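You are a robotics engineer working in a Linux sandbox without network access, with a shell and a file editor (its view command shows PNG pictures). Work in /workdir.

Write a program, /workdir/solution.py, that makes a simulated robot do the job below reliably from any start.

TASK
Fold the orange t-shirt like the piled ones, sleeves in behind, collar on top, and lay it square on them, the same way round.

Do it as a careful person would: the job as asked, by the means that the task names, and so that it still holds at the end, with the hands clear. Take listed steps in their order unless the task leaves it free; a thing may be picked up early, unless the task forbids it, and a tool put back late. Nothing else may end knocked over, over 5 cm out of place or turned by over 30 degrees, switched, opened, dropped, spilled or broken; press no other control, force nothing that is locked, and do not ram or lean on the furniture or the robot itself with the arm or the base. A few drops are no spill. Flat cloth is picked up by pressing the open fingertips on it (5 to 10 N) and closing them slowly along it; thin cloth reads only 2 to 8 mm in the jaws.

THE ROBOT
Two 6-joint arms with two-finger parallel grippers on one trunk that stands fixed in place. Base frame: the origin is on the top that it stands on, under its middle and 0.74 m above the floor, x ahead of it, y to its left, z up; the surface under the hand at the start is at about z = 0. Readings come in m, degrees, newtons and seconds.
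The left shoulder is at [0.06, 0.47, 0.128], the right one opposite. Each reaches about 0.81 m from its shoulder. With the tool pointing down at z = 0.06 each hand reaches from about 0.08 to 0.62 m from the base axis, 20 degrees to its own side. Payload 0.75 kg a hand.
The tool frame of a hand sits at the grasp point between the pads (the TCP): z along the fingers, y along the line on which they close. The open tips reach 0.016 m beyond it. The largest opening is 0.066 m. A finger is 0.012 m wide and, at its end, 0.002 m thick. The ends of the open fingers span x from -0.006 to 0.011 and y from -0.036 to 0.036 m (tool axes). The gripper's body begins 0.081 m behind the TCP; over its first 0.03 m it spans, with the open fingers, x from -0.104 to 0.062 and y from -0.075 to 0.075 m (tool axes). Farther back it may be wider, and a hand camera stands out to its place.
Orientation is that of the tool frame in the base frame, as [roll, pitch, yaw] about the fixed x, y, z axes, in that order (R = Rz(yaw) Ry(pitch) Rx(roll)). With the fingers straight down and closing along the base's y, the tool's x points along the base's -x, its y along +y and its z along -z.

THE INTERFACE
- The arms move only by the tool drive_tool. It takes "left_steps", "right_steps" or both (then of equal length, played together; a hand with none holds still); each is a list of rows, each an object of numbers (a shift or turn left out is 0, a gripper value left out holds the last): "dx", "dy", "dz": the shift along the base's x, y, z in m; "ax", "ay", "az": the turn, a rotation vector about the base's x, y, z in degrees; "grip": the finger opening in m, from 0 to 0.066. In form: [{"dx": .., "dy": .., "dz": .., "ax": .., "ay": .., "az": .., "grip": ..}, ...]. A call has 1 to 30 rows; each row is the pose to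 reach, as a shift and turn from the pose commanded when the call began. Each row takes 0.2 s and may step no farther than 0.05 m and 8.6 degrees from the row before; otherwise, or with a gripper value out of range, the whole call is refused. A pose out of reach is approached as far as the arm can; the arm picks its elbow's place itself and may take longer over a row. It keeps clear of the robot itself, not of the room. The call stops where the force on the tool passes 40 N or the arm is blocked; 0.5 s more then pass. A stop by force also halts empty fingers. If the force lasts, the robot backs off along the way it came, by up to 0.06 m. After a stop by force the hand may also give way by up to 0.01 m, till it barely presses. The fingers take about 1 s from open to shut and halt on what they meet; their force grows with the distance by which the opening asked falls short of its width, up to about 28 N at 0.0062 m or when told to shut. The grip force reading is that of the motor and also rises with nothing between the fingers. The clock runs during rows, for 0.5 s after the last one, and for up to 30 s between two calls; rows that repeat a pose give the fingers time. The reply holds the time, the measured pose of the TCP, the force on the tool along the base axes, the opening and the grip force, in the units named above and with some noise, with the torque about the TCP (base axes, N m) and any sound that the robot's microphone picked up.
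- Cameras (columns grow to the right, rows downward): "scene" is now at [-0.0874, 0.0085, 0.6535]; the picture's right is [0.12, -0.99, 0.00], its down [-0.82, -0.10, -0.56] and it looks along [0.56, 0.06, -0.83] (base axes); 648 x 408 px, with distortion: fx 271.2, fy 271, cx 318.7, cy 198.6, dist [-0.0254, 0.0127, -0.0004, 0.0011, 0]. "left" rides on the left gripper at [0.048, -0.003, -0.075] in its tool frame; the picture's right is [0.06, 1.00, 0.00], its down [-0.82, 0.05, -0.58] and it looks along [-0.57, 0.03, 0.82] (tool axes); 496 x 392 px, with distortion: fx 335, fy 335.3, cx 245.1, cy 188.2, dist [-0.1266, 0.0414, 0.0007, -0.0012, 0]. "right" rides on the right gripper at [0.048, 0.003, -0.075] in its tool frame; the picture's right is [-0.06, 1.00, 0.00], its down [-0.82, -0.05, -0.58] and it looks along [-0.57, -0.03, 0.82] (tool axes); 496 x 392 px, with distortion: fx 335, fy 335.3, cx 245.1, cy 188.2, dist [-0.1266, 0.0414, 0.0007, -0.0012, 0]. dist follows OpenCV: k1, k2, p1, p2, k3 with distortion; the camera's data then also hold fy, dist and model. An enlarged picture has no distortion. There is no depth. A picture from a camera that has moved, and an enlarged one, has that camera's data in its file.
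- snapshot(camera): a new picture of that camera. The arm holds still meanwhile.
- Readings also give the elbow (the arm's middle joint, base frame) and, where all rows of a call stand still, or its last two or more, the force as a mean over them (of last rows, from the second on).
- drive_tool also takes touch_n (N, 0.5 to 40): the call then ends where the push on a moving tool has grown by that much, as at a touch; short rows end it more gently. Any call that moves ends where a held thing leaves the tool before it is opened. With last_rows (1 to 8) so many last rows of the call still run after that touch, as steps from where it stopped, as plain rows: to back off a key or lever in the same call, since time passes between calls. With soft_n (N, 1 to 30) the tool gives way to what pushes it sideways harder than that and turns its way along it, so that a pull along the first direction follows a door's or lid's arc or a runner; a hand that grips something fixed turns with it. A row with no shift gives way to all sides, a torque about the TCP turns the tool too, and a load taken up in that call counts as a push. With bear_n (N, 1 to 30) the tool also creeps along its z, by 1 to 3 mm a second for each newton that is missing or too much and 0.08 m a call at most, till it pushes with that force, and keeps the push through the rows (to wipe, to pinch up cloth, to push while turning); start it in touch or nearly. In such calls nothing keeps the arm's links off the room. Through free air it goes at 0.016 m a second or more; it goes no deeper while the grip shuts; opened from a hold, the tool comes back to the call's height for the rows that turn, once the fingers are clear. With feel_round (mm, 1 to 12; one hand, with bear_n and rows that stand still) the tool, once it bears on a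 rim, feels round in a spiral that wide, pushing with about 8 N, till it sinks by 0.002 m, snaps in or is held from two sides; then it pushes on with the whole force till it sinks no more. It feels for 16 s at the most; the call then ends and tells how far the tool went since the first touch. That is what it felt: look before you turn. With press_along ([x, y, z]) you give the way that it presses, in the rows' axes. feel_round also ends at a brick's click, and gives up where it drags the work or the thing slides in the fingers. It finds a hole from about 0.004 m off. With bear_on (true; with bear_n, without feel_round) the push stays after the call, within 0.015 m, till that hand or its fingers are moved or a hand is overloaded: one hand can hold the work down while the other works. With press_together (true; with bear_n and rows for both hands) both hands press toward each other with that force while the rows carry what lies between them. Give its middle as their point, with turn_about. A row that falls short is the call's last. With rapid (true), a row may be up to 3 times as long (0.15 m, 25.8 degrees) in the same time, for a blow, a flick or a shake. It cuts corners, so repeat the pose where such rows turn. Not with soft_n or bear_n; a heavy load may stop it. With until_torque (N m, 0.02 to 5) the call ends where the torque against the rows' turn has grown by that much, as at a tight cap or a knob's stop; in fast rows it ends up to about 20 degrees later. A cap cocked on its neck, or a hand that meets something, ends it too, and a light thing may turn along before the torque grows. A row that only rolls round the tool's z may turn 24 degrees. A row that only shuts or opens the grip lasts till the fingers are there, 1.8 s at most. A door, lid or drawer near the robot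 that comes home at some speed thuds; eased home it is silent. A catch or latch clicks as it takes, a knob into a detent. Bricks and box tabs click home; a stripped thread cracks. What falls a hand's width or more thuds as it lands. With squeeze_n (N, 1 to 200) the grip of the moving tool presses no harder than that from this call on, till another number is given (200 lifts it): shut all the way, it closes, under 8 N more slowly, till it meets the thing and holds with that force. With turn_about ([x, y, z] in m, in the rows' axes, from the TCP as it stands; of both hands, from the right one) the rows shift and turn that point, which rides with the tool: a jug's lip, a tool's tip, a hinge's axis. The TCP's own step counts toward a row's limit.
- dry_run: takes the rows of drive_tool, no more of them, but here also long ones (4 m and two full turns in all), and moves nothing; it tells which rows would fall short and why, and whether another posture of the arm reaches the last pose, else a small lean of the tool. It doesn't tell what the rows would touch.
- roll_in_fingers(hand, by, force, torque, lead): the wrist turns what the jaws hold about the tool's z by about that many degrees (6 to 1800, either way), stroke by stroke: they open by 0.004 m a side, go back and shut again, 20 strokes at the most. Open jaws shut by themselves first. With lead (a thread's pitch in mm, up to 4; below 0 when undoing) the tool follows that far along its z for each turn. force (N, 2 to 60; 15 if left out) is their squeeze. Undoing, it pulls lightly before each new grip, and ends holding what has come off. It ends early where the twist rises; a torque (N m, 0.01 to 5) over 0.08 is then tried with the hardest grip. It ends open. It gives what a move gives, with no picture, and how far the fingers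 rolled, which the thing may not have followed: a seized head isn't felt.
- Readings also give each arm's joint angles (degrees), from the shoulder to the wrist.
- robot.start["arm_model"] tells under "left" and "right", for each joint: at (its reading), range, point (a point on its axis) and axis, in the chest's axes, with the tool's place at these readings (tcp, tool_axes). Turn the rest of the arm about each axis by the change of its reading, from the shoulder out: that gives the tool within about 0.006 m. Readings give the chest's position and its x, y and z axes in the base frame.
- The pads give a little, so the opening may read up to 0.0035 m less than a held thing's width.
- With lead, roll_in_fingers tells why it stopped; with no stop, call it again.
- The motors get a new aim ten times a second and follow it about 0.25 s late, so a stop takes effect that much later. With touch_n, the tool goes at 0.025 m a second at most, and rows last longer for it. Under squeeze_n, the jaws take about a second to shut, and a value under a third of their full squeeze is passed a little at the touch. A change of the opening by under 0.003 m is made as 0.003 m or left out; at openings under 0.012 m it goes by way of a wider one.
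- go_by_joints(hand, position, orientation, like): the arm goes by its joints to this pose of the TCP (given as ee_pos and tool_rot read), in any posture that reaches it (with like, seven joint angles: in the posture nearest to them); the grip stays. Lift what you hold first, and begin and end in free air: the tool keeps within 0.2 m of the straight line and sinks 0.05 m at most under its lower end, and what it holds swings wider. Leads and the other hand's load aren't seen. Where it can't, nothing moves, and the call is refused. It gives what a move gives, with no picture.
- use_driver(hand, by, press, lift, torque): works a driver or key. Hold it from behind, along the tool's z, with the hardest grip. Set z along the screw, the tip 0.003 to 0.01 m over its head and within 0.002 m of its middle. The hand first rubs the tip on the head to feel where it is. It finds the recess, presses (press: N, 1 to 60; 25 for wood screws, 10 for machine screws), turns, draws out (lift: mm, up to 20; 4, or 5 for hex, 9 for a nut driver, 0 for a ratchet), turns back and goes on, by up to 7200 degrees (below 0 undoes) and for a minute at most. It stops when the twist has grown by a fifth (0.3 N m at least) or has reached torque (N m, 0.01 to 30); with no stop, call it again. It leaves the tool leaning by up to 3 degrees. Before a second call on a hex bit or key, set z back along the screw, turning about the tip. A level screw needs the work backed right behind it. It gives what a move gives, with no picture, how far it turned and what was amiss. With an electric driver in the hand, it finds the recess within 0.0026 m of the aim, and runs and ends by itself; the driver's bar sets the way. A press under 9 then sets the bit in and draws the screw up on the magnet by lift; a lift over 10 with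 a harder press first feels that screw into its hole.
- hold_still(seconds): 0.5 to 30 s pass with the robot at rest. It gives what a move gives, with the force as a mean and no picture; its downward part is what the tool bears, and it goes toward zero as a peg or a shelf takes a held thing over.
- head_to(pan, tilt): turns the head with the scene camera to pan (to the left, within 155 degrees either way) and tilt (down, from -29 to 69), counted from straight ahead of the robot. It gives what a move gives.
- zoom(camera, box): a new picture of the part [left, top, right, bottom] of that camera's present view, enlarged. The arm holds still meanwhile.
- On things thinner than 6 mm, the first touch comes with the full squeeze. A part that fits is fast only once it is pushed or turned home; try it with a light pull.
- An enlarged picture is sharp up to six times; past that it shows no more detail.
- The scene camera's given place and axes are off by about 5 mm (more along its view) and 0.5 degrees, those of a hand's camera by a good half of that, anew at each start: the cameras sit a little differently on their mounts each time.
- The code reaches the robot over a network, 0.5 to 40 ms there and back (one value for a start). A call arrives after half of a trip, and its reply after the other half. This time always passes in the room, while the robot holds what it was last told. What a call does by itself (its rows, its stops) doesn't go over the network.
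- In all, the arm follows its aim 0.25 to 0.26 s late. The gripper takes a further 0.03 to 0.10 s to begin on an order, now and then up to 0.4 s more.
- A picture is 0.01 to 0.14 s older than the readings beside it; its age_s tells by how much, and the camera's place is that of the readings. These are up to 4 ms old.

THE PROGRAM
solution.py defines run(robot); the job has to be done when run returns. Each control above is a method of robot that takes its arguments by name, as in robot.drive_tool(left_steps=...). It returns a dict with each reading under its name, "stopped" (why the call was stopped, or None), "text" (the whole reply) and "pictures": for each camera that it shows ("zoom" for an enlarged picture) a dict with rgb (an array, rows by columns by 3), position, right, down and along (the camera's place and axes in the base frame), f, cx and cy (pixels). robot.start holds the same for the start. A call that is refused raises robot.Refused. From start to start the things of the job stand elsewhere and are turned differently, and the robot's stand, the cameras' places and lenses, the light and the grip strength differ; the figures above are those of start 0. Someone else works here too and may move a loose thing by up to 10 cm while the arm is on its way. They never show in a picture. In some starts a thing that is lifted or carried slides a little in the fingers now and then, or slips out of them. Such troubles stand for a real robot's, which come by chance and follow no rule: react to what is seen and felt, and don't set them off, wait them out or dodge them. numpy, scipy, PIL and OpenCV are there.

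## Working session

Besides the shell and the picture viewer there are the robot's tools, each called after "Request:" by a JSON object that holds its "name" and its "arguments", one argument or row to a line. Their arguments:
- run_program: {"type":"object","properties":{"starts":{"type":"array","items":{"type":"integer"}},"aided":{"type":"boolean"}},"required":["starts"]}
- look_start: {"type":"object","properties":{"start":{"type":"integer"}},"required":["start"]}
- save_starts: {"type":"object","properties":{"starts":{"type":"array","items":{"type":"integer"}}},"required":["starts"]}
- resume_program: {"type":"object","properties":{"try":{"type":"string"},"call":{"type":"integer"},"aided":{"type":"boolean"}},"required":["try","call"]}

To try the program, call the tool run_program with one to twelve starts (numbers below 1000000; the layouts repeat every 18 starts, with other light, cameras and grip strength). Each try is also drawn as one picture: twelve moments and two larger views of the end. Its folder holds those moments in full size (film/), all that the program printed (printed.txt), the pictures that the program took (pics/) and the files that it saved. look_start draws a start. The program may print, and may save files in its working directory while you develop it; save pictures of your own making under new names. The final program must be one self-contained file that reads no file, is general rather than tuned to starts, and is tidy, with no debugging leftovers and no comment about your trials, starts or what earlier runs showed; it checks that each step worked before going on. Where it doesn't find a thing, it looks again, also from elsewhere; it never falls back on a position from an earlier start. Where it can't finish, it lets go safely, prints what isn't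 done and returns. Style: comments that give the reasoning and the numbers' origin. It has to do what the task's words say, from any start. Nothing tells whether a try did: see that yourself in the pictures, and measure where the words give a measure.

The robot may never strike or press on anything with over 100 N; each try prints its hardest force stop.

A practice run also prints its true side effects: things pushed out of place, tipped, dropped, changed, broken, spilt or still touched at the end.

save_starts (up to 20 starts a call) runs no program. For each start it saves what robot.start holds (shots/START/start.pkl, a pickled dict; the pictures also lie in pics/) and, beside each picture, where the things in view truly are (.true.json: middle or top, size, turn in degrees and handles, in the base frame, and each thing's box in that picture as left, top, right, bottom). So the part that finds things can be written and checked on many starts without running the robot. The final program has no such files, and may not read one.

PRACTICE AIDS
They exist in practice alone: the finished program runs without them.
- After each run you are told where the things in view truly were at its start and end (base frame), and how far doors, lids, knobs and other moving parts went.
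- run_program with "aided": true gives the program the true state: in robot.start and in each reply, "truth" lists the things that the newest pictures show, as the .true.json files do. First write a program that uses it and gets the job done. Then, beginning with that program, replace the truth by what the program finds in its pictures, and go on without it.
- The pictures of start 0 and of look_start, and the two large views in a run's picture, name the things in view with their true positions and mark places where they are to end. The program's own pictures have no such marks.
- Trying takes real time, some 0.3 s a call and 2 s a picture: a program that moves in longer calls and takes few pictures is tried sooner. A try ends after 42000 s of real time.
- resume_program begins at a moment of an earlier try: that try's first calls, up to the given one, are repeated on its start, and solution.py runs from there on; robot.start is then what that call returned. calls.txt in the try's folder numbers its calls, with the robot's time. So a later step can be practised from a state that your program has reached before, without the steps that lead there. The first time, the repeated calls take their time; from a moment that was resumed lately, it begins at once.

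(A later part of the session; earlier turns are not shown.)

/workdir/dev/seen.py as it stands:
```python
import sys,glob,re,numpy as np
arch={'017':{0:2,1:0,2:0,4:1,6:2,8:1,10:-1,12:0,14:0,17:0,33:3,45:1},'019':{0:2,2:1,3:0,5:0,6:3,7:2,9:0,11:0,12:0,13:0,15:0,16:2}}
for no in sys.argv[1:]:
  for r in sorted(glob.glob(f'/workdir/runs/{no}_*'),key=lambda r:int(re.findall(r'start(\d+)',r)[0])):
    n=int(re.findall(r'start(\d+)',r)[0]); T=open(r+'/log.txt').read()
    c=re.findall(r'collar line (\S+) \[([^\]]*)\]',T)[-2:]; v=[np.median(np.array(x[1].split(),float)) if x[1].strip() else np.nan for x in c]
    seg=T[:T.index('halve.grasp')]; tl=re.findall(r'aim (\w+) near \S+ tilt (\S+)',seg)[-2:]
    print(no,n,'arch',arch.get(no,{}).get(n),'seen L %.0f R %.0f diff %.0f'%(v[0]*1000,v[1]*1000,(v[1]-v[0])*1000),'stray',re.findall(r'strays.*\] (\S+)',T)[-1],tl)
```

```bash
cd /workdir; grep -n "def place" -A 62 dev/sol_017.py; cat dev/wrap_017.py; cat dev/wrap_018.py; cat dev/util.py dev/lib.py | head -120
```

```text
968:    def place(self):
969-        """Lift the packet by its folded end and lay it over onto the pile, collar first, which turns its front up."""
970-        arms = self.arms
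971-        self.find_pile()
972-        pile = self.top_shirt
973-        shape = self.packet(103)
974-        frame, deep, margin = shape.frame, P['deep'], P['margin']
975-        apart = np.interp(margin, (0.03, 0.045, 0.06, 0.075), (10, 16, 22, 28))
976-        sign = {'left': 1, 'right': -1}
977-        grips = {}
978-        for h in HANDS:
979-            # The grippers' long sides face each other, so the hands lean apart. Turned a little, both do so nearer to their shoulders.
980-            yaw = frame.angle + 90 + sign[h] * 90 + P['askew']
981-            y = shape.corner(sign[h])
982-            grips[h] = Grip(frame.world((shape.side(sign[h], y + 0.04) - sign[h] * margin, y)), -frame.y,
983-                            leaned(pointing(yaw), apart if h == 'left' else max(apart, 24), yaw), shape.outward(sign[h]), margin, deep, P['fold_tilt'])
984-        self.grasp(grips)
985-        start = Frame((arms.tip('left') + arms.tip('right')) / 2, frame.angle)
986-        span = np.linalg.norm(arms.tip('left') - arms.tip('right'))
987-        lean = {h: np.degrees(np.arcsin(-sign[h] * arms.rot(h).apply(UP)[:2] @ frame.x)) for h in HANDS}
988-        note('  lean', lean, span)
989-        hang = shape.length - deep
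990-
991-        def tips(where, y, z, tilt=0.0, part=1.0):
992-            """Where the reach is short the hands swing about the fold, which bends the cloth but does not wring it."""
993-            poses = {}
994-            for h in HANDS:
995-                inward = where.angle + 90 + sign[h] * 90
996-                wish = leaned(leaned(pointing(inward), lean[h] + part * P['flare'], inward), tilt, where.angle - 90)
997-                position, rot = arms.pose(h, at(where.world((sign[h] * (span + part * P['stretch']) / 2, y)), z), wish)
998-                poses[h] = position, rot * Rotation.from_euler('z', -P['askew'], degrees=True)
999-            return poses
1000-        high = hang + PILE_TOP + 0.035
1001-        self.carry([tips(start, 0.01, 0.06, 0, 0), tips(start, 0.035, 0.17, 0, 0.3), tips(start, 0.05, 0.28, 0, 0.6), tips(start, 0.05, high)])
1002-        # The arm hides too much of the pile now for a fine measure, but not for seeing that it has been moved.
1003-        before = self.pile
1004-        if not self.find_pile().near(before, 0.02, 6):
1005-            note('  PILE MOVED')
1006-            pile = self.top_shirt
1007-        end = Frame(pile.world((PILE_FOOT + deep - P['over'], 0)), pile.angle + 90)
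1008-        # The collar is set down a little too far out, so that the last of the laying draws the shirt taut.
1009-        first, last = Frame(start.world((0, 0.05)), start.angle), Frame(end.world((0, -hang - P['beyond'])), end.angle)
1010-        self.carry([tips(first.toward(last, f), 0, high) for f in (0.25, 0.5, 0.75, 1)], 0.15)
1011-        self.picture()
1012-        over = lambda x, z: tips(end, -x, PILE_TOP + z, P['end_tilt'])
1013-        self.pile_top = 0.06
1014-        self.carry([over(hang + P['beyond'] - 0.01, hang + 0.005), over(0.83 * hang, 0.9 * hang), over(0.52 * hang, 0.63 * hang),
1015-                    over(0.2 * hang, 0.31 * hang), over(0.035, 0.06)], 0.12)
1016-        # From here the hands' own cameras see the pile's foot, free of the errors of the arms' readings.
1017-        foot = {}
1018-        for h in HANDS:
1019-            plan = self.close_up(h, pile.world((PILE_FOOT, sign[h] * 0.11)), 0.03)
1020-            found = [plan.edge(pile.world((PILE_FOOT, sign[h] * v)), -pile.x, 0.03, 0.035) for v in np.arange(0.07, 0.125, 0.01)]
1021-            foot[h] = [f for f in found if f is not None]
1022-        note('  foot', {h: np.round(f, 3) for h, f in foot.items()})
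1023-        beyond = np.mean([np.median(f) for f in foot.values() if f] or [0.0])
1024-        self.carry([over(-beyond, 0.018)], 0.1)
1025-        self.top_shirt = pile
1026-        self.picture()
1027-        for h in HANDS:
1028-            self.picture(h)
1029-        self.release(HANDS, at(-P['sweep'] * pile.x, 0.006))
1030-
import sys; sys.path.insert(0,'/workdir/dev')
import rig, sol_017 as sol, traceback, numpy as np
V={33:dict(margin=0.06),
   45:dict(margin=0.075),
   0:dict(margin=0.03,flare=15,askew=0),
   1:dict(margin=0.045,askew=10,droop=0.05),
   2:dict(margin=0.045,flare=12,askew=10,pinch=0.7),
   4:dict(margin=0.06,extra=0.038),
   6:dict(margin=0.06,flare=10,extra=0.062),
   8:dict(margin=0.075,droop=0.05,pinch=0.7),
   10:dict(margin=0.075,flare=8),
   12:dict(margin=0.06,flare=10,droop=0.05),
   14:dict(margin=0.045,flare=12,askew=10,extra=0.062),
   17:dict(margin=0.06,stretch=0.0)}
def run(robot):
    n=rig.start_no(); sol.note=rig.log; sol.P.update(V.get(n,{})); rig.log(V.get(n,{}))
    spy=rig.Spy2(robot)
    try: sol.run(spy)
    except Exception: rig.log(traceback.format_exc())
    spy.snapshot(camera='scene')
import sys; sys.path.insert(0,'/workdir/dev')
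import rig, sol_018 as sol, traceback, numpy as np
V={0:dict(),
   1:dict(pre=0.58,above=0.0),
   10:dict(s=0.085,back=0.04,taut=0.015),
   33:dict(s=0.115,droop=0.03,top=0.65,taut=0.01)}
def run(robot):
    n=rig.start_no(); sol.note=rig.log; sol.P.update(V.get(n,{})); rig.log(V.get(n,{}))
    spy=rig.Spy2(robot)
    try:
        job=sol.Job(spy); job.park()
        for step in (job.make_room, job.first_side, job.smooth, job.second_side): job.attempt(step)
        job.shape(90)
    except Exception: rig.log(traceback.format_exc())
import cv2,numpy as np,json,pickle
def load(path):
    p=json.load(open(path.replace('.png','.json')))
    p={k:(np.array(v) if isinstance(v,list) else v) for k,v in p.items()}
    p['rgb']=cv2.imread(path)[:,:,::-1].copy()
    return p
def project(p,P):
    d=np.asarray(P,float)-p['position']
    z=d@p['along']; z=np.where(z>1e-3,z,np.nan)
    x=d@p['right']/z; y=d@p['down']/z
    if 'dist' in p:
        k1,k2,p1,p2,k3=p['dist']; r=x*x+y*y; s=1+k1*r+k2*r*r+k3*r**3
        x,y=x*s+2*p1*x*y+p2*(r+2*x*x), y*s+p1*(r+2*y*y)+2*p2*x*y
    return np.stack([p['f']*x+p['cx'],p.get('fy',p['f'])*y+p['cy']],-1)
def top(p,z=0,x=(-0.2,0.9),y=(-1.0,0.8),res=0.0015,grid=True):
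    xs=np.arange(x[1],x[0],-res); ys=np.arange(y[1],y[0],-res)
    X,Y=np.meshgrid(xs,ys,indexing='ij')
    uv=np.nan_to_num(project(p,np.stack([X,Y,np.full_like(X,z)],-1)),nan=-10).astype(np.float32)
    im=cv2.remap(p['rgb'],uv[...,0],uv[...,1],cv2.INTER_CUBIC)[:,:,::-1].copy()
    if grid:
        o=im.copy()
        for gx in np.arange(np.ceil(x[0]*10)/10,x[1],0.1):
            r=int(round((x[1]-gx)/res)); cv2.line(o,(0,r),(im.shape[1],r),(255,0,0),1); cv2.putText(im,f'{gx:.1f}',(2,r-2),0,0.4,(255,0,0),1); cv2.putText(o,f'{gx:.1f}',(2,r-2),0,0.4,(255,0,0),1)
        for gy in np.arange(np.ceil(y[0]*10)/10,y[1],0.1):
            c=int(round((y[1]-gy)/res)); cv2.line(o,(c,0),(c,im.shape[0]),(255,0,0),1); cv2.putText(im,f'{gy:.1f}',(c+2,12),0,0.4,(255,0,0),1); cv2.putText(o,f'{gy:.1f}',(c+2,12),0,0.4,(255,0,0),1)
        im=cv2.addWeighted(im,0.75,o,0.25,0)
    return im
import numpy as np, time, cv2
from scipy.spatial.transform import Rotation as Rot, Slerp
H=('left','right')
def down(yaw=0.,tilt=0.,toward=0.):
    """fingers down; yaw 0 closes along y. tilt: the tips lean toward azimuth `toward`."""
    R=Rot.from_euler('z',yaw,degrees=True)*Rot.from_euler('y',180,degrees=True)
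    a=np.radians(toward)
    return Rot.from_rotvec(np.radians(tilt)*np.array([np.sin(a),-np.cos(a),0]))*R
class Bot:
    def __init__(s,robot):
        s.r=robot; s.last=robot.start; s.t0=time.time()
    def pos(s,h): return np.array(s.last[h+'_ee_pos'],float)
    def rot(s,h): return Rot.from_euler('xyz',s.last[h+'_tool_rot'],degrees=True)
    def log(s,*a):
        with open('log.txt','a') as f: print(*a,file=f)
    def show(s,tag=''):
        r=s.last
        s.log(f"{tag:7s} t={r['t']} ({time.time()-s.t0:.0f}s) {r['stopped'] or ''}",' | '.join(f"{h[0].upper()} {np.round(np.array(r[h+'_ee_pos'])*1000).astype(int)} Fz {r[h+'_wrist_force'][2]} w {r[h+'_width']*1000:.1f}/{r[h+'_gripper_force']:.0f}" for h in H))
    def drive(s,tag='',**k):
        s.last=s.r.drive_tool(**k); s.show(tag); return s.last
    def move(s,tag='',speed=0.2,turn=40,grip=None,**k):
        """left/right: list of (pos,rot) waypoints, same count"""
        W={h:k.pop(h) for h in H if h in k}
        W={h:(w if isinstance(w,list) else [w]) for h,w in W.items()}
        n=len(next(iter(W.values())))
        cur={h:(s.pos(h),s.rot(h)) for h in W}; base=dict(cur); P={h:[] for h in W}
        for i in range(n):
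            nxt={h:(np.array(W[h][i][0],float),W[h][i][1] if W[h][i][1] is not None else cur[h][1]) for h in W}
            m=max(max(np.linalg.norm(nxt[h][0]-cur[h][0])/(speed*.2),np.degrees((nxt[h][1]*cur[h][1].inv()).magnitude())/(turn*.2)) for h in W)
            m=max(1,int(np.ceil(m)))
            for h in W:
                sl=Slerp([0,1],Rot.concatenate([cur[h][1],nxt[h][1]]))
                for j in range(1,m+1): P[h].append((cur[h][0]+(nxt[h][0]-cur[h][0])*j/m,sl(j/m)))
            cur=nxt
        N=len(next(iter(P.values())))
        for a in range(0,N,30):
            rows={}
            for h in W:
                rows[h+'_steps']=[]
                for p,R in P[h][a:a+30]:
                    d=p-base[h][0]; v=(R*base[h][1].inv()).as_rotvec(degrees=True)
                    row=dict(zip(('dx','dy','dz','ax','ay','az'),map(float,(*d,*v))))
                    if grip is not None: row['grip']=grip
                    rows[h+'_steps'].append(row)
                base[h]=P[h][min(a+30,N)-1]
            s.drive(tag,**rows,**k)
            if s.last['stopped']: break
        return s.last
    def rows(s,hands,rows,tag='',**k):
        return s.drive(tag,**{h+'_steps':rows for h in hands},**k)
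    def snap(s,cam='scene'):
        r=s.r.snapshot(camera=cam)
        for t in r.get('truth',[]):
            if t['name']=='work t-shirt': s.truth=t; s.log('   truth',t['own_corners'],t['neck'],t['top_z'])
        return r['pictures'][cam]
    def zoom(s,box,cam='scene'):
        return s.r.zoom(camera=cam,box=box)['pictures']['zoom']
SH={'left':np.array([0.06,0.47,0.128]),'right':np.array([0.06,-0.47,0.128])}
Z=np.array([0,0,1.])
HEM0=np.array([[0.471,0.162],[0.259,-0.288]])
MARK0=dict(SL=(0.370,0.228),SR=(0.231,-0.177),NL=(0.290,0.130),NR=(0.227,-0.045),EL=(0.515,0.340),ER=(0.287,-0.369),
  AL=(0.365,0.247),FL=(0.234,0.277),FR=(0.077,-0.203),HR=(0.259,-0.288),HL=(0.471,0.162))
def marks(t):
    h=np.array(t['own_corners'])[:2,:2]
    a=np.arctan2(*(h[0]-h[1])[::-1])-np.arctan2(*(HEM0[0]-HEM0[1])[::-1])
    R=np.array([[np.cos(a),-np.sin(a)],[np.sin(a),np.cos(a)]])
    T=lambda p:np.append(R@(np.array(p)-HEM0.mean(0))+h.mean(0),0)
    return {k:T(v) for k,v in MARK0.items()},np.degrees(a),T
def unit(a): a=np.radians(a); return np.array([np.cos(a),np.sin(a),0])
def azim(v): return float(np.degrees(np.arctan2(v[1],v[0])))
def shirt_truth(r): return [t for t in r['truth'] if t['name']=='work t-shirt'][0]
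import os
def start_no(): return int(os.getcwd().split('start')[-1].split('_')[0])
def lean(h,p,yaw,toward,reach=0.582,maxt=110):
    for t in np.arange(0,maxt,2.):
        R=down(yaw,t,toward)
        if np.linalg.norm(np.array(p)-R.apply([0,0,0.2])-SH[h])<=reach: return R
    return R
def pinch_rot(h,p,yaw):
    """lean about the closing axis only"""
    rad=azim(np.array(p)-SH[h]); tw=yaw if np.cos(np.radians(rad-yaw))>0 else yaw+180
    return lean(h,p,yaw,tw,maxt=52)
def pinch(b,G,w=0.04,press=5,top=0.012,pics=False,above=True):
    """G: hand->(tip point xy, R)"""
    tcp=lambda h,z:np.array([*G[h][0][:2],z])-G[h][1].apply([0,0,0.016])
    if above: b.move('above',**{h:(tcp(h,0.05),G[h][1]) for h in G},grip=w,speed=0.24)
    b.move('near',**{h:(tcp(h,top),G[h][1]) for h in G},grip=w)
    b.rows(G,[{}]*5,'bear',bear_n=press,press_along=[0,0,-1])
    if pics:
        for h in G: b.snap(h)
    b.rows(G,[dict(grip=0)],'close',bear_n=press,press_along=[0,0,-1])
    if pics:
        for h in G: b.snap(h)
```

```bash
cd /workdir; python dev/topv.py 019 right 0.055; python dev/laid.py 019 017; python dev/seen.py 017 019; python dev/skew.py 019 | cut -c1-140
```

```text
019 0  collar   15 tips  159 true neck    7 x 153 | L  144  146  147  148  149  148  147  140 true 129 | R -169 -174 -179 -151 -149 -149 -146 -110 true -202
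019 2  collar   43 tips  155 true neck   33 x 160 | L  168  168  169  169  170  169  169  159 true 164 | R -146 -149 -152 -150 -144 -132 -123 -104 true -127
019 3  collar   15 tips  163 true neck    3 x 154 | L  161  163  166  168  168  165  160  120 true 151 | R -156 -158 -161 -162 -159 -150 -136 -126 true -136
019 5  collar   15 tips  165 true neck   13 x 162 | L  156  158  161  159  159  159  159  150 true 159 | R -155 -155 -154 -150 -144 -142 -134 -128 true -124
019 6  collar    3 tips  157 true neck    1 x 155 | L  140  141  143  144  142  139  135  130 true 118 | R -156 -159 -161 -156 -154 -148 -125  -87 true -181
019 7  collar    7 tips  158 true neck    2 x 152 | L  156  158  159  160  159  160  160  151 true 159 | R -159 -164 -165 -164 -162 -160 -154 -120 true -159
019 9  collar  -17 tips  157 true neck  -17 x 150 | L  140  143  145  146  146  144  144  142 true 140 | R -150 -152 -154 -156 -155 -152 -150 -133 true -149
019 11 collar   31 tips  157 true neck   14 x 160 | L  159  160  161  162  162  163  162  162 true 158 | R -146 -146 -145 -145 -144 -144 -140 -121 true -137
019 12 collar   39 tips  158 true neck   33 x 167 | L  168  170  172  174  175  175  175  164 true 163 | R -136 -136 -137 -133 -130 -128 -123 -106 true -122
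019 13 collar   11 tips  170 true neck    2 x 168 | L  161  163  165  164  164  162  160  150 true 151 | R -141 -143 -145 -148 -149 -149 -147 -142 true -146
019 15 collar   23 tips  160 true neck   17 x 161 | L  154  157  161  164  166  166  158  116 true 159 | R -156 -157 -158 -158 -157 -147 -139 -129 true -131
019 16 collar   -5 tips  166 true neck   -5 x 154 | L  137  137  139  140  140  138  133  127 true 129 | R -161 -162 -161 -160 -158 -157 -151 -135 true -151
017 0  collar   -9 tips  156 true neck  -13 x 139 | L  148  148  149  149  148  145  140  135 true 126 | R -161 -163 -161 -163 -158 -143 -126  -95 true -150
017 1  collar   35 tips  168 true neck   37 x 150 | L  149  150  150  151  151  150  148  144 true 157 | R -159 -160 -160 -161 -162 -161 -159 -148 true -152
017 2  collar    7 tips  166 true neck    0 x 163 | L  161  163  163  163  163  162  160  156 true 154 | R -156 -156 -156 -155 -151 -148 -146 -140 true -137
017 4  collar   -5 tips  175 true neck  -20 x 162 | L  145  147  153  157  157  157  145  123 true 109 | R -145 -147 -147 -150 -151 -150 -144 -130 true -178
017 6  collar   39 tips  146 true neck   38 x 152 | L  153  154  154  156  155  157  157  147 true 155 | R -152 -151 -152 -153 -156 -156 -141   -  true -170
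017 8  collar   31 tips  161 true neck   27 x 167 | L  155  156  157  156  157  157  155  154 true 153 | R -144 -146 -147 -149 -148 -144 -139 -129 true -133
017 10 collar    7 tips  170 true neck    7 x 156 | L  161  150  148  148  146  145  139  129 true 125 | R -166 -166 -172 -174 -170 -164 -157 -147 true -147
017 12 collar   15 tips  162 true neck   18 x 151 | L  165  164  164  164  163  162  153  127 true 153 | R -147 -148 -150 -151 -146 -130 -127 -119 true -129
017 14 collar   23 tips  163 true neck   18 x 153 | L  159  160  158  156  154  154  149  124 true 156 | R -150 -151 -151 -152 -152 -152 -149 -129 true -137
017 17 collar   23 tips  167 true neck   22 x 164 | L  153  160  152  143  143  143  139  124 true 125 | R -148 -153 -157 -161 -160 -158 -155 -147 true -144
017 33 collar   -1 tips  143 true neck   -3 x 137 | L  137  138  139  142  145  146  138   96 true 142 | R -147 -148 -150 -150 -153 -151 -131   -  true -164
017 45 collar   11 tips  167 true neck    0 x 161 | L  138  139  139  140  140  140  134  111 true 113 | R -143 -144 -146 -148 -150 -149 -149 -144 true -132
017 0 arch 2 seen L -23 R -5 diff 18 stray 2.8 [('left', '0.0'), ('right', '-1.1')]
017 1 arch 0 seen L -11 R 15 diff 26 stray 2.9 [('left', '0.0'), ('right', '0.6')]
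017 2 arch 0 seen L -4 R -12 diff -8 stray 6.4 [('left', '0.6'), ('right', '0.6')]
017 4 arch 1 seen L -13 R -0 diff 12 stray 4.6 [('left', '1.7'), ('right', '-1.7')]
017 6 arch 2 seen L 7 R -2 diff -8 stray 10.1 [('left', '1.7'), ('right', '-4.0')]
017 8 arch 1 seen L -7 R 0 diff 7 stray 4.2 [('left', '0.6'), ('right', '1.1')]
017 10 arch -1 seen L 0 R 11 diff 11 stray -2.1 [('left', '2.3'), ('right', '1.7')]
017 12 arch 0 seen L -6 R -7 diff -1 stray 6.6 [('left', '-2.3'), ('right', '1.7')]
017 14 arch 0 seen L -7 R 3 diff 10 stray 2.8 [('left', '4.6'), ('right', '-2.3')]
017 17 arch 0 seen L 7 R 28 diff 22 stray 8.2 [('left', '-0.6'), ('right', '-4.6')]
017 33 arch 3 seen L 13 R 11 diff -2 stray 9.5 [('left', '-1.7'), ('right', '-2.9')]
017 45 arch 1 seen L -16 R 16 diff 32 stray -1.0 [('left', '3.4'), ('right', '0.0')]
019 0 arch 2 seen L 13 R -16 diff -29 stray 4.8 [('left', '0.6'), ('right', '-1.1')]
019 2 arch 1 seen L -14 R -14 diff 0 stray -1.1 [('left', '-1.1'), ('right', '1.7')]
019 3 arch 0 seen L -12 R 12 diff 24 stray -2.6 [('left', '-1.7'), ('right', '0.0')]
019 5 arch 0 seen L -10 R -15 diff -5 stray -0.5 [('left', '0.0'), ('right', '4.6')]
019 6 arch 3 seen L 7 R -11 diff -18 stray 5.7 [('left', '0.6'), ('right', '-4.6')]
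019 7 arch 2 seen L 8 R -11 diff -19 stray 4.6 [('left', '-0.6'), ('right', '-0.6')]
019 9 arch 0 seen L -22 R 5 diff 28 stray -3.5 [('left', '3.4'), ('right', '-0.6')]
019 11 arch 0 seen L -12 R -16 diff -4 stray 4.4 [('left', '3.4'), ('right', '1.7')]
019 12 arch 0 seen L -16 R -8 diff 8 stray 5.8 [('left', '-2.3'), ('right', '2.3')]
019 13 arch 0 seen L 6 R -13 diff -18 stray 2.2 [('left', '-0.6'), ('right', '1.7')]
019 15 arch 0 seen L 12 R 8 diff -5 stray 3.4 [('left', '-2.9'), ('right', '-2.9')]
019 16 arch 2 seen L 30 R 2 diff -28 stray 4.9 [('left', '-1.1'), ('right', '-3.4')]
019 0   skew  -15 span  222 then skew/span [(-23, 225), (4, 217), (10, 221)] stray 4.8 true hem [[-133, -329], [127, -335]] hands [[-110, -3
019 2   skew    3 span  217 then skew/span [(-22, 224), (-17, 206), (-10, 218)] stray -1.1 true hem [[-133, -335], [134, -333]] hands [[-101
019 3   skew   15 span  216 then skew/span [(-22, 217), (-25, 203), (-13, 212)] stray -2.6 true hem [[-136, -314], [126, -313]] hands [[-107
019 5   skew   -7 span  215 then skew/span [(-18, 220), (-16, 207), (-6, 212)] stray -0.5 true hem [[-134, -332], [119, -337]] hands [[-111,
019 6   skew  -14 span  226 then skew/span [(-22, 222), (5, 223), (16, 222)] stray 5.7 true hem [[-135, -329], [131, -341]] hands [[-115, -3
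019 7   skew   -5 span  216 then skew/span [(-18, 223), (-1, 206), (9, 213)] stray 4.6 true hem [[-138, -317], [118, -322]] hands [[-110, -3
019 9   skew   30 span  228 then skew/span [(-17, 228), (-31, 214), (-21, 224)] stray -3.5 true hem [[-122, -341], [115, -336]] hands [[-122
019 11  skew   -4 span  236 then skew/span [(-19, 240), (5, 229), (9, 228)] stray 4.4 true hem [[-129, -313], [137, -317]] hands [[-111, -30
019 12  skew   -3 span  221 then skew/span [(-23, 222), (7, 214), (13, 219)] stray 5.8 true hem [[-124, -333], [143, -333]] hands [[-91, -32
019 13  skew   -4 span  195 then skew/span [(-18, 199), (-7, 191), (1, 195)] stray 2.2 true hem [[-125, -333], [124, -332]] hands [[-94, -32
019 15  skew   -1 span  220 then skew/span [(-22, 222), (-2, 209), (7, 225)] stray 3.4 true hem [[-142, -320], [124, -320]] hands [[-111, -3
019 16  skew  -10 span  232 then skew/span [(-22, 229), (4, 229), (8, 228)] stray 4.9 true hem [[-146, -311], [129, -300]] hands [[-125, -29
```

View /workdir/view/t.png

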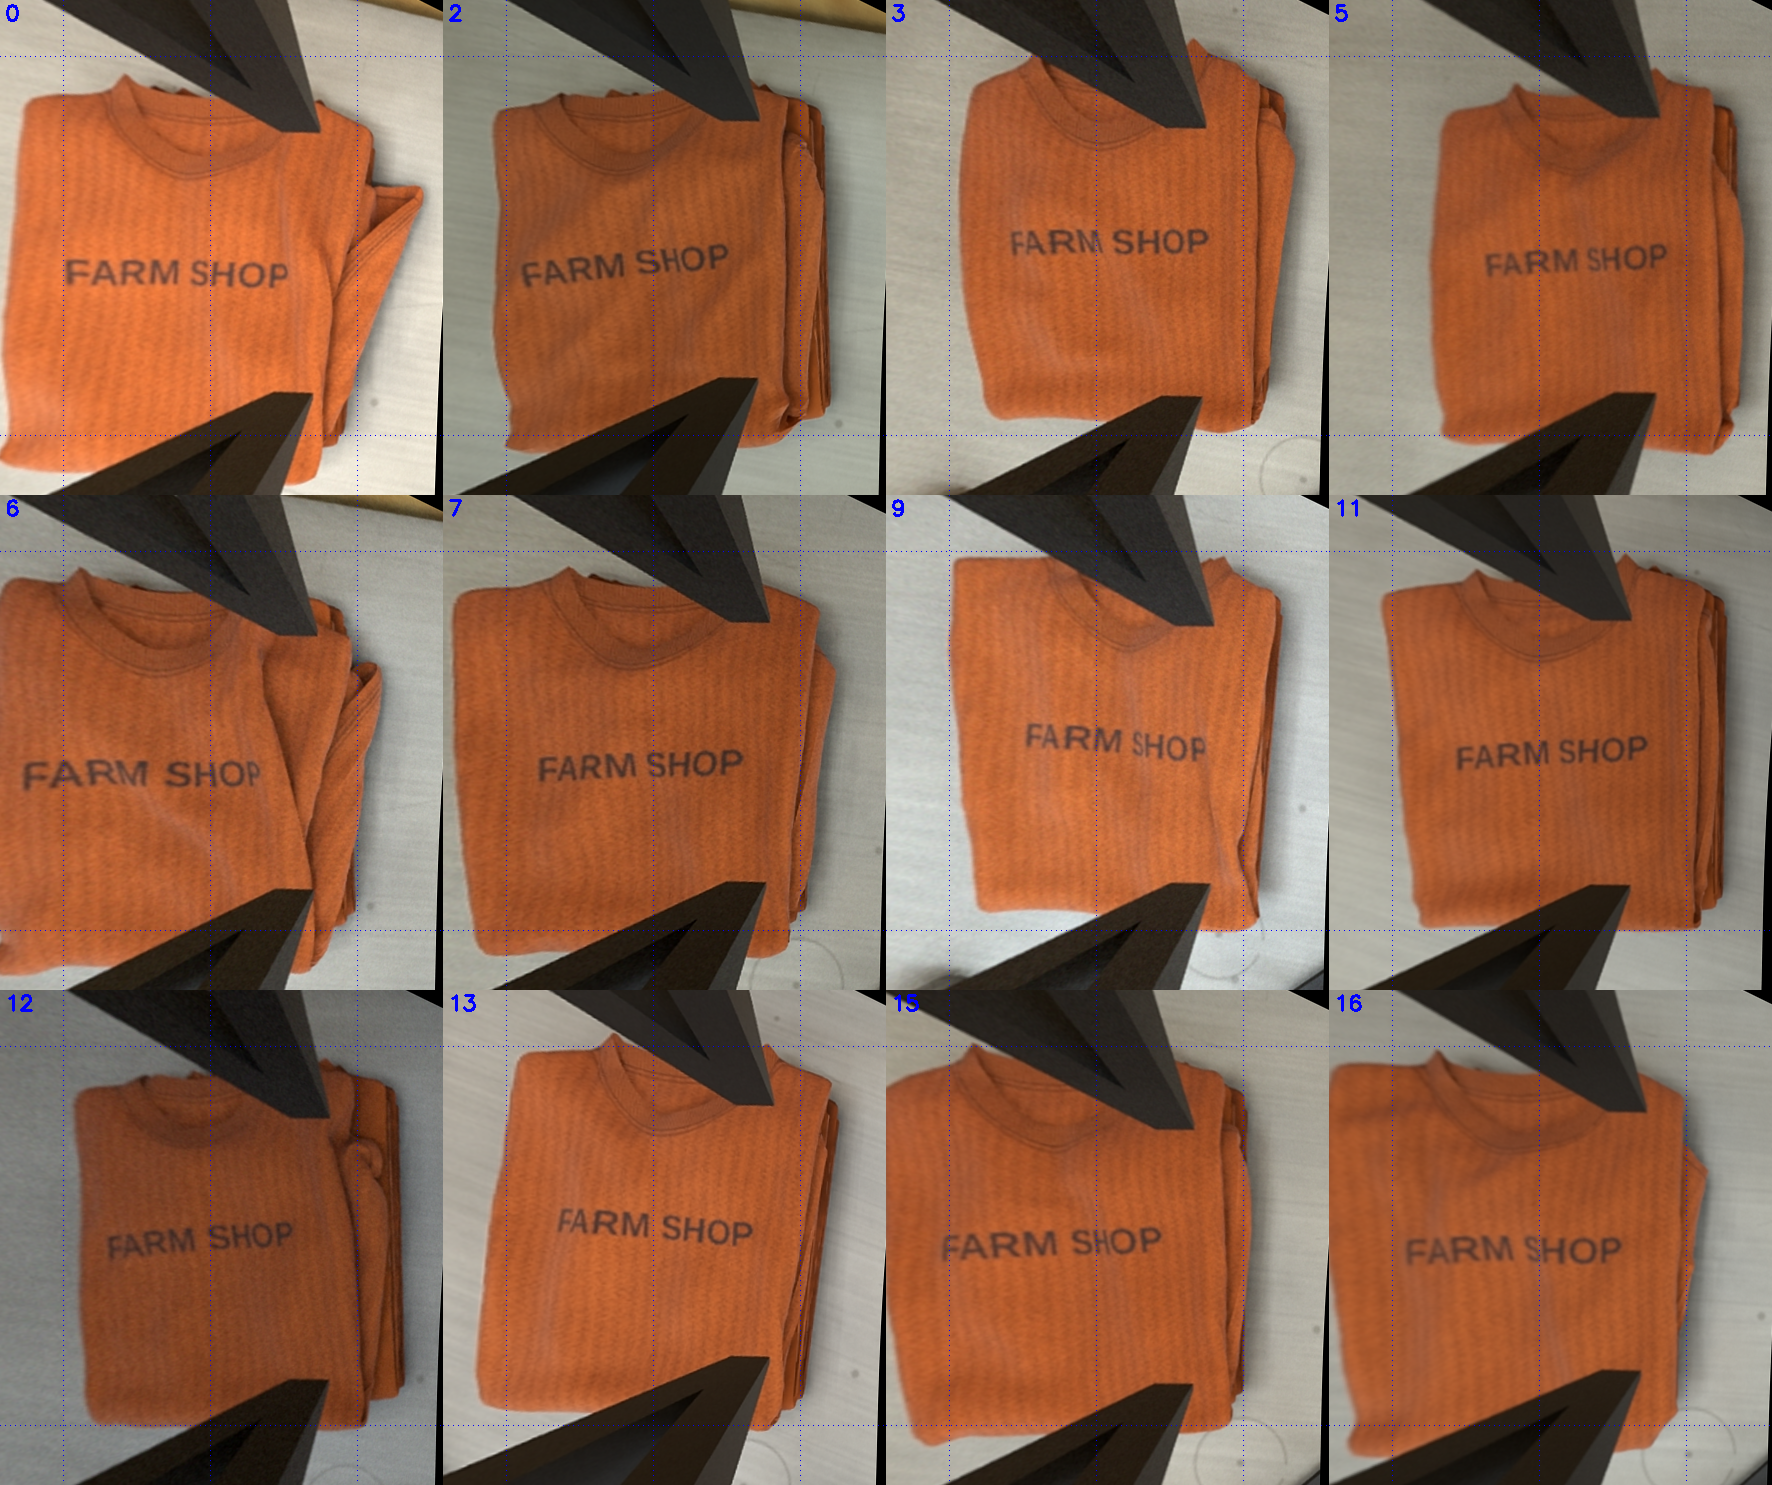

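```bash
cd /workdir; grep -h -E "AGAIN|MOVED|MISSED|Not done|REFUSED|KINK" runs/01[4-9]_*/log.txt | sed 's/[-0-9.]\+/N/g' | sort | uniq -c | sort -rn | head -30; for r in runs/019_* runs/017_*; do echo $r $(grep 'place.grasp' $r/log.txt | tail -1 | grep -o 'w [0-9.]*') $(grep 'halve.grasp' $r/log.txt | tail -1 | grep -o 'w [0-9.]*'); done; grep -h "t=" runs/019_start0/log.txt | tail -1
```

```text
     18   MISSED ['right']
     11   MISSED ['left']
      6 Not done: the pile is not back in its place; the pile cannot be made outN
      4 Not done: the shirt is not folded and on the pile; the shirt does not lie flatN
      3 Not done: the pile is not back in its place; the pile does not go where it is pushedN
      2 AGAIN place the fingers do not get hold of the cloth
      2 AGAIN first_side the fingers do not get hold of the cloth
      2 AGAIN first_side the edge of the cloth is not where it was seen
      1 Not done: the shirt is not folded and on the pile; the shirt is out of reachN
      1 Not done: the shirt is not folded and on the pile; the loose shirt cannot be made outN
      1 AGAIN second_side the edge of the cloth is not where it was seen
      1 AGAIN second_side the cloth slipped out of the fingers
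      1   REFUSED the controller broke the call off; the robot may have moved
      1   REFUSED N is not a number from N to N
runs/019_start0 w 6.1 w 5.0 w 3.2 w 3.1
runs/019_start11 w 6.8 w 7.7 w 3.7 w 3.7
runs/019_start12 w 7.3 w 8.1 w 3.5 w 3.5
runs/019_start13 w 6.8 w 6.0 w 3.2 w 3.1
runs/019_start15 w 8.0 w 6.3 w 3.6 w 3.8
runs/019_start16 w 7.4 w 7.4 w 3.1 w 2.7
runs/019_start2 w 6.4 w 7.2 w 3.2 w 3.5
runs/019_start3 w 6.9 w 8.3 w 2.9 w 3.1
runs/019_start5 w 7.8 w 7.6 w 3.8 w 3.8
runs/019_start6 w 6.8 w 3.4 w 3.0 w 3.8
runs/019_start7 w 7.7 w 8.8 w 3.6 w 4.1
runs/019_start9 w 6.6 w 6.8 w 3.2 w 3.0
runs/017_start0 w 7.7 w 5.6 w 3.6 w 3.1
runs/017_start1 w 8.1 w 8.1 w 3.6 w 3.8
runs/017_start10 w 4.1 w 8.4 w 3.8 w 3.8
runs/017_start12 w 6.7 w 7.0 w 3.8 w 3.2
runs/017_start14 w 6.5 w 7.2 w 3.4 w 3.8
runs/017_start17 w 8.7 w 7.2 w 3.0 w 3.4
runs/017_start2 w 7.8 w 7.2 w 3.4 w 3.4
runs/017_start33 w 6.1 w 9.7 w 3.6 w 3.1
runs/017_start4 w 5.2 w 7.0 w 3.3 w 3.0
runs/017_start45 w 7.5 w 6.2 w 3.3 w 3.7
runs/017_start6 w 6.1 w 6.1 w 3.0 w 3.0
runs/017_start8 w 5.4 w 8.0 w 3.2 w 3.7
255 shove.park             t=351.8 (8294s) R [ 247 -566  316] Fz -2.0 w 66.1/0 
```

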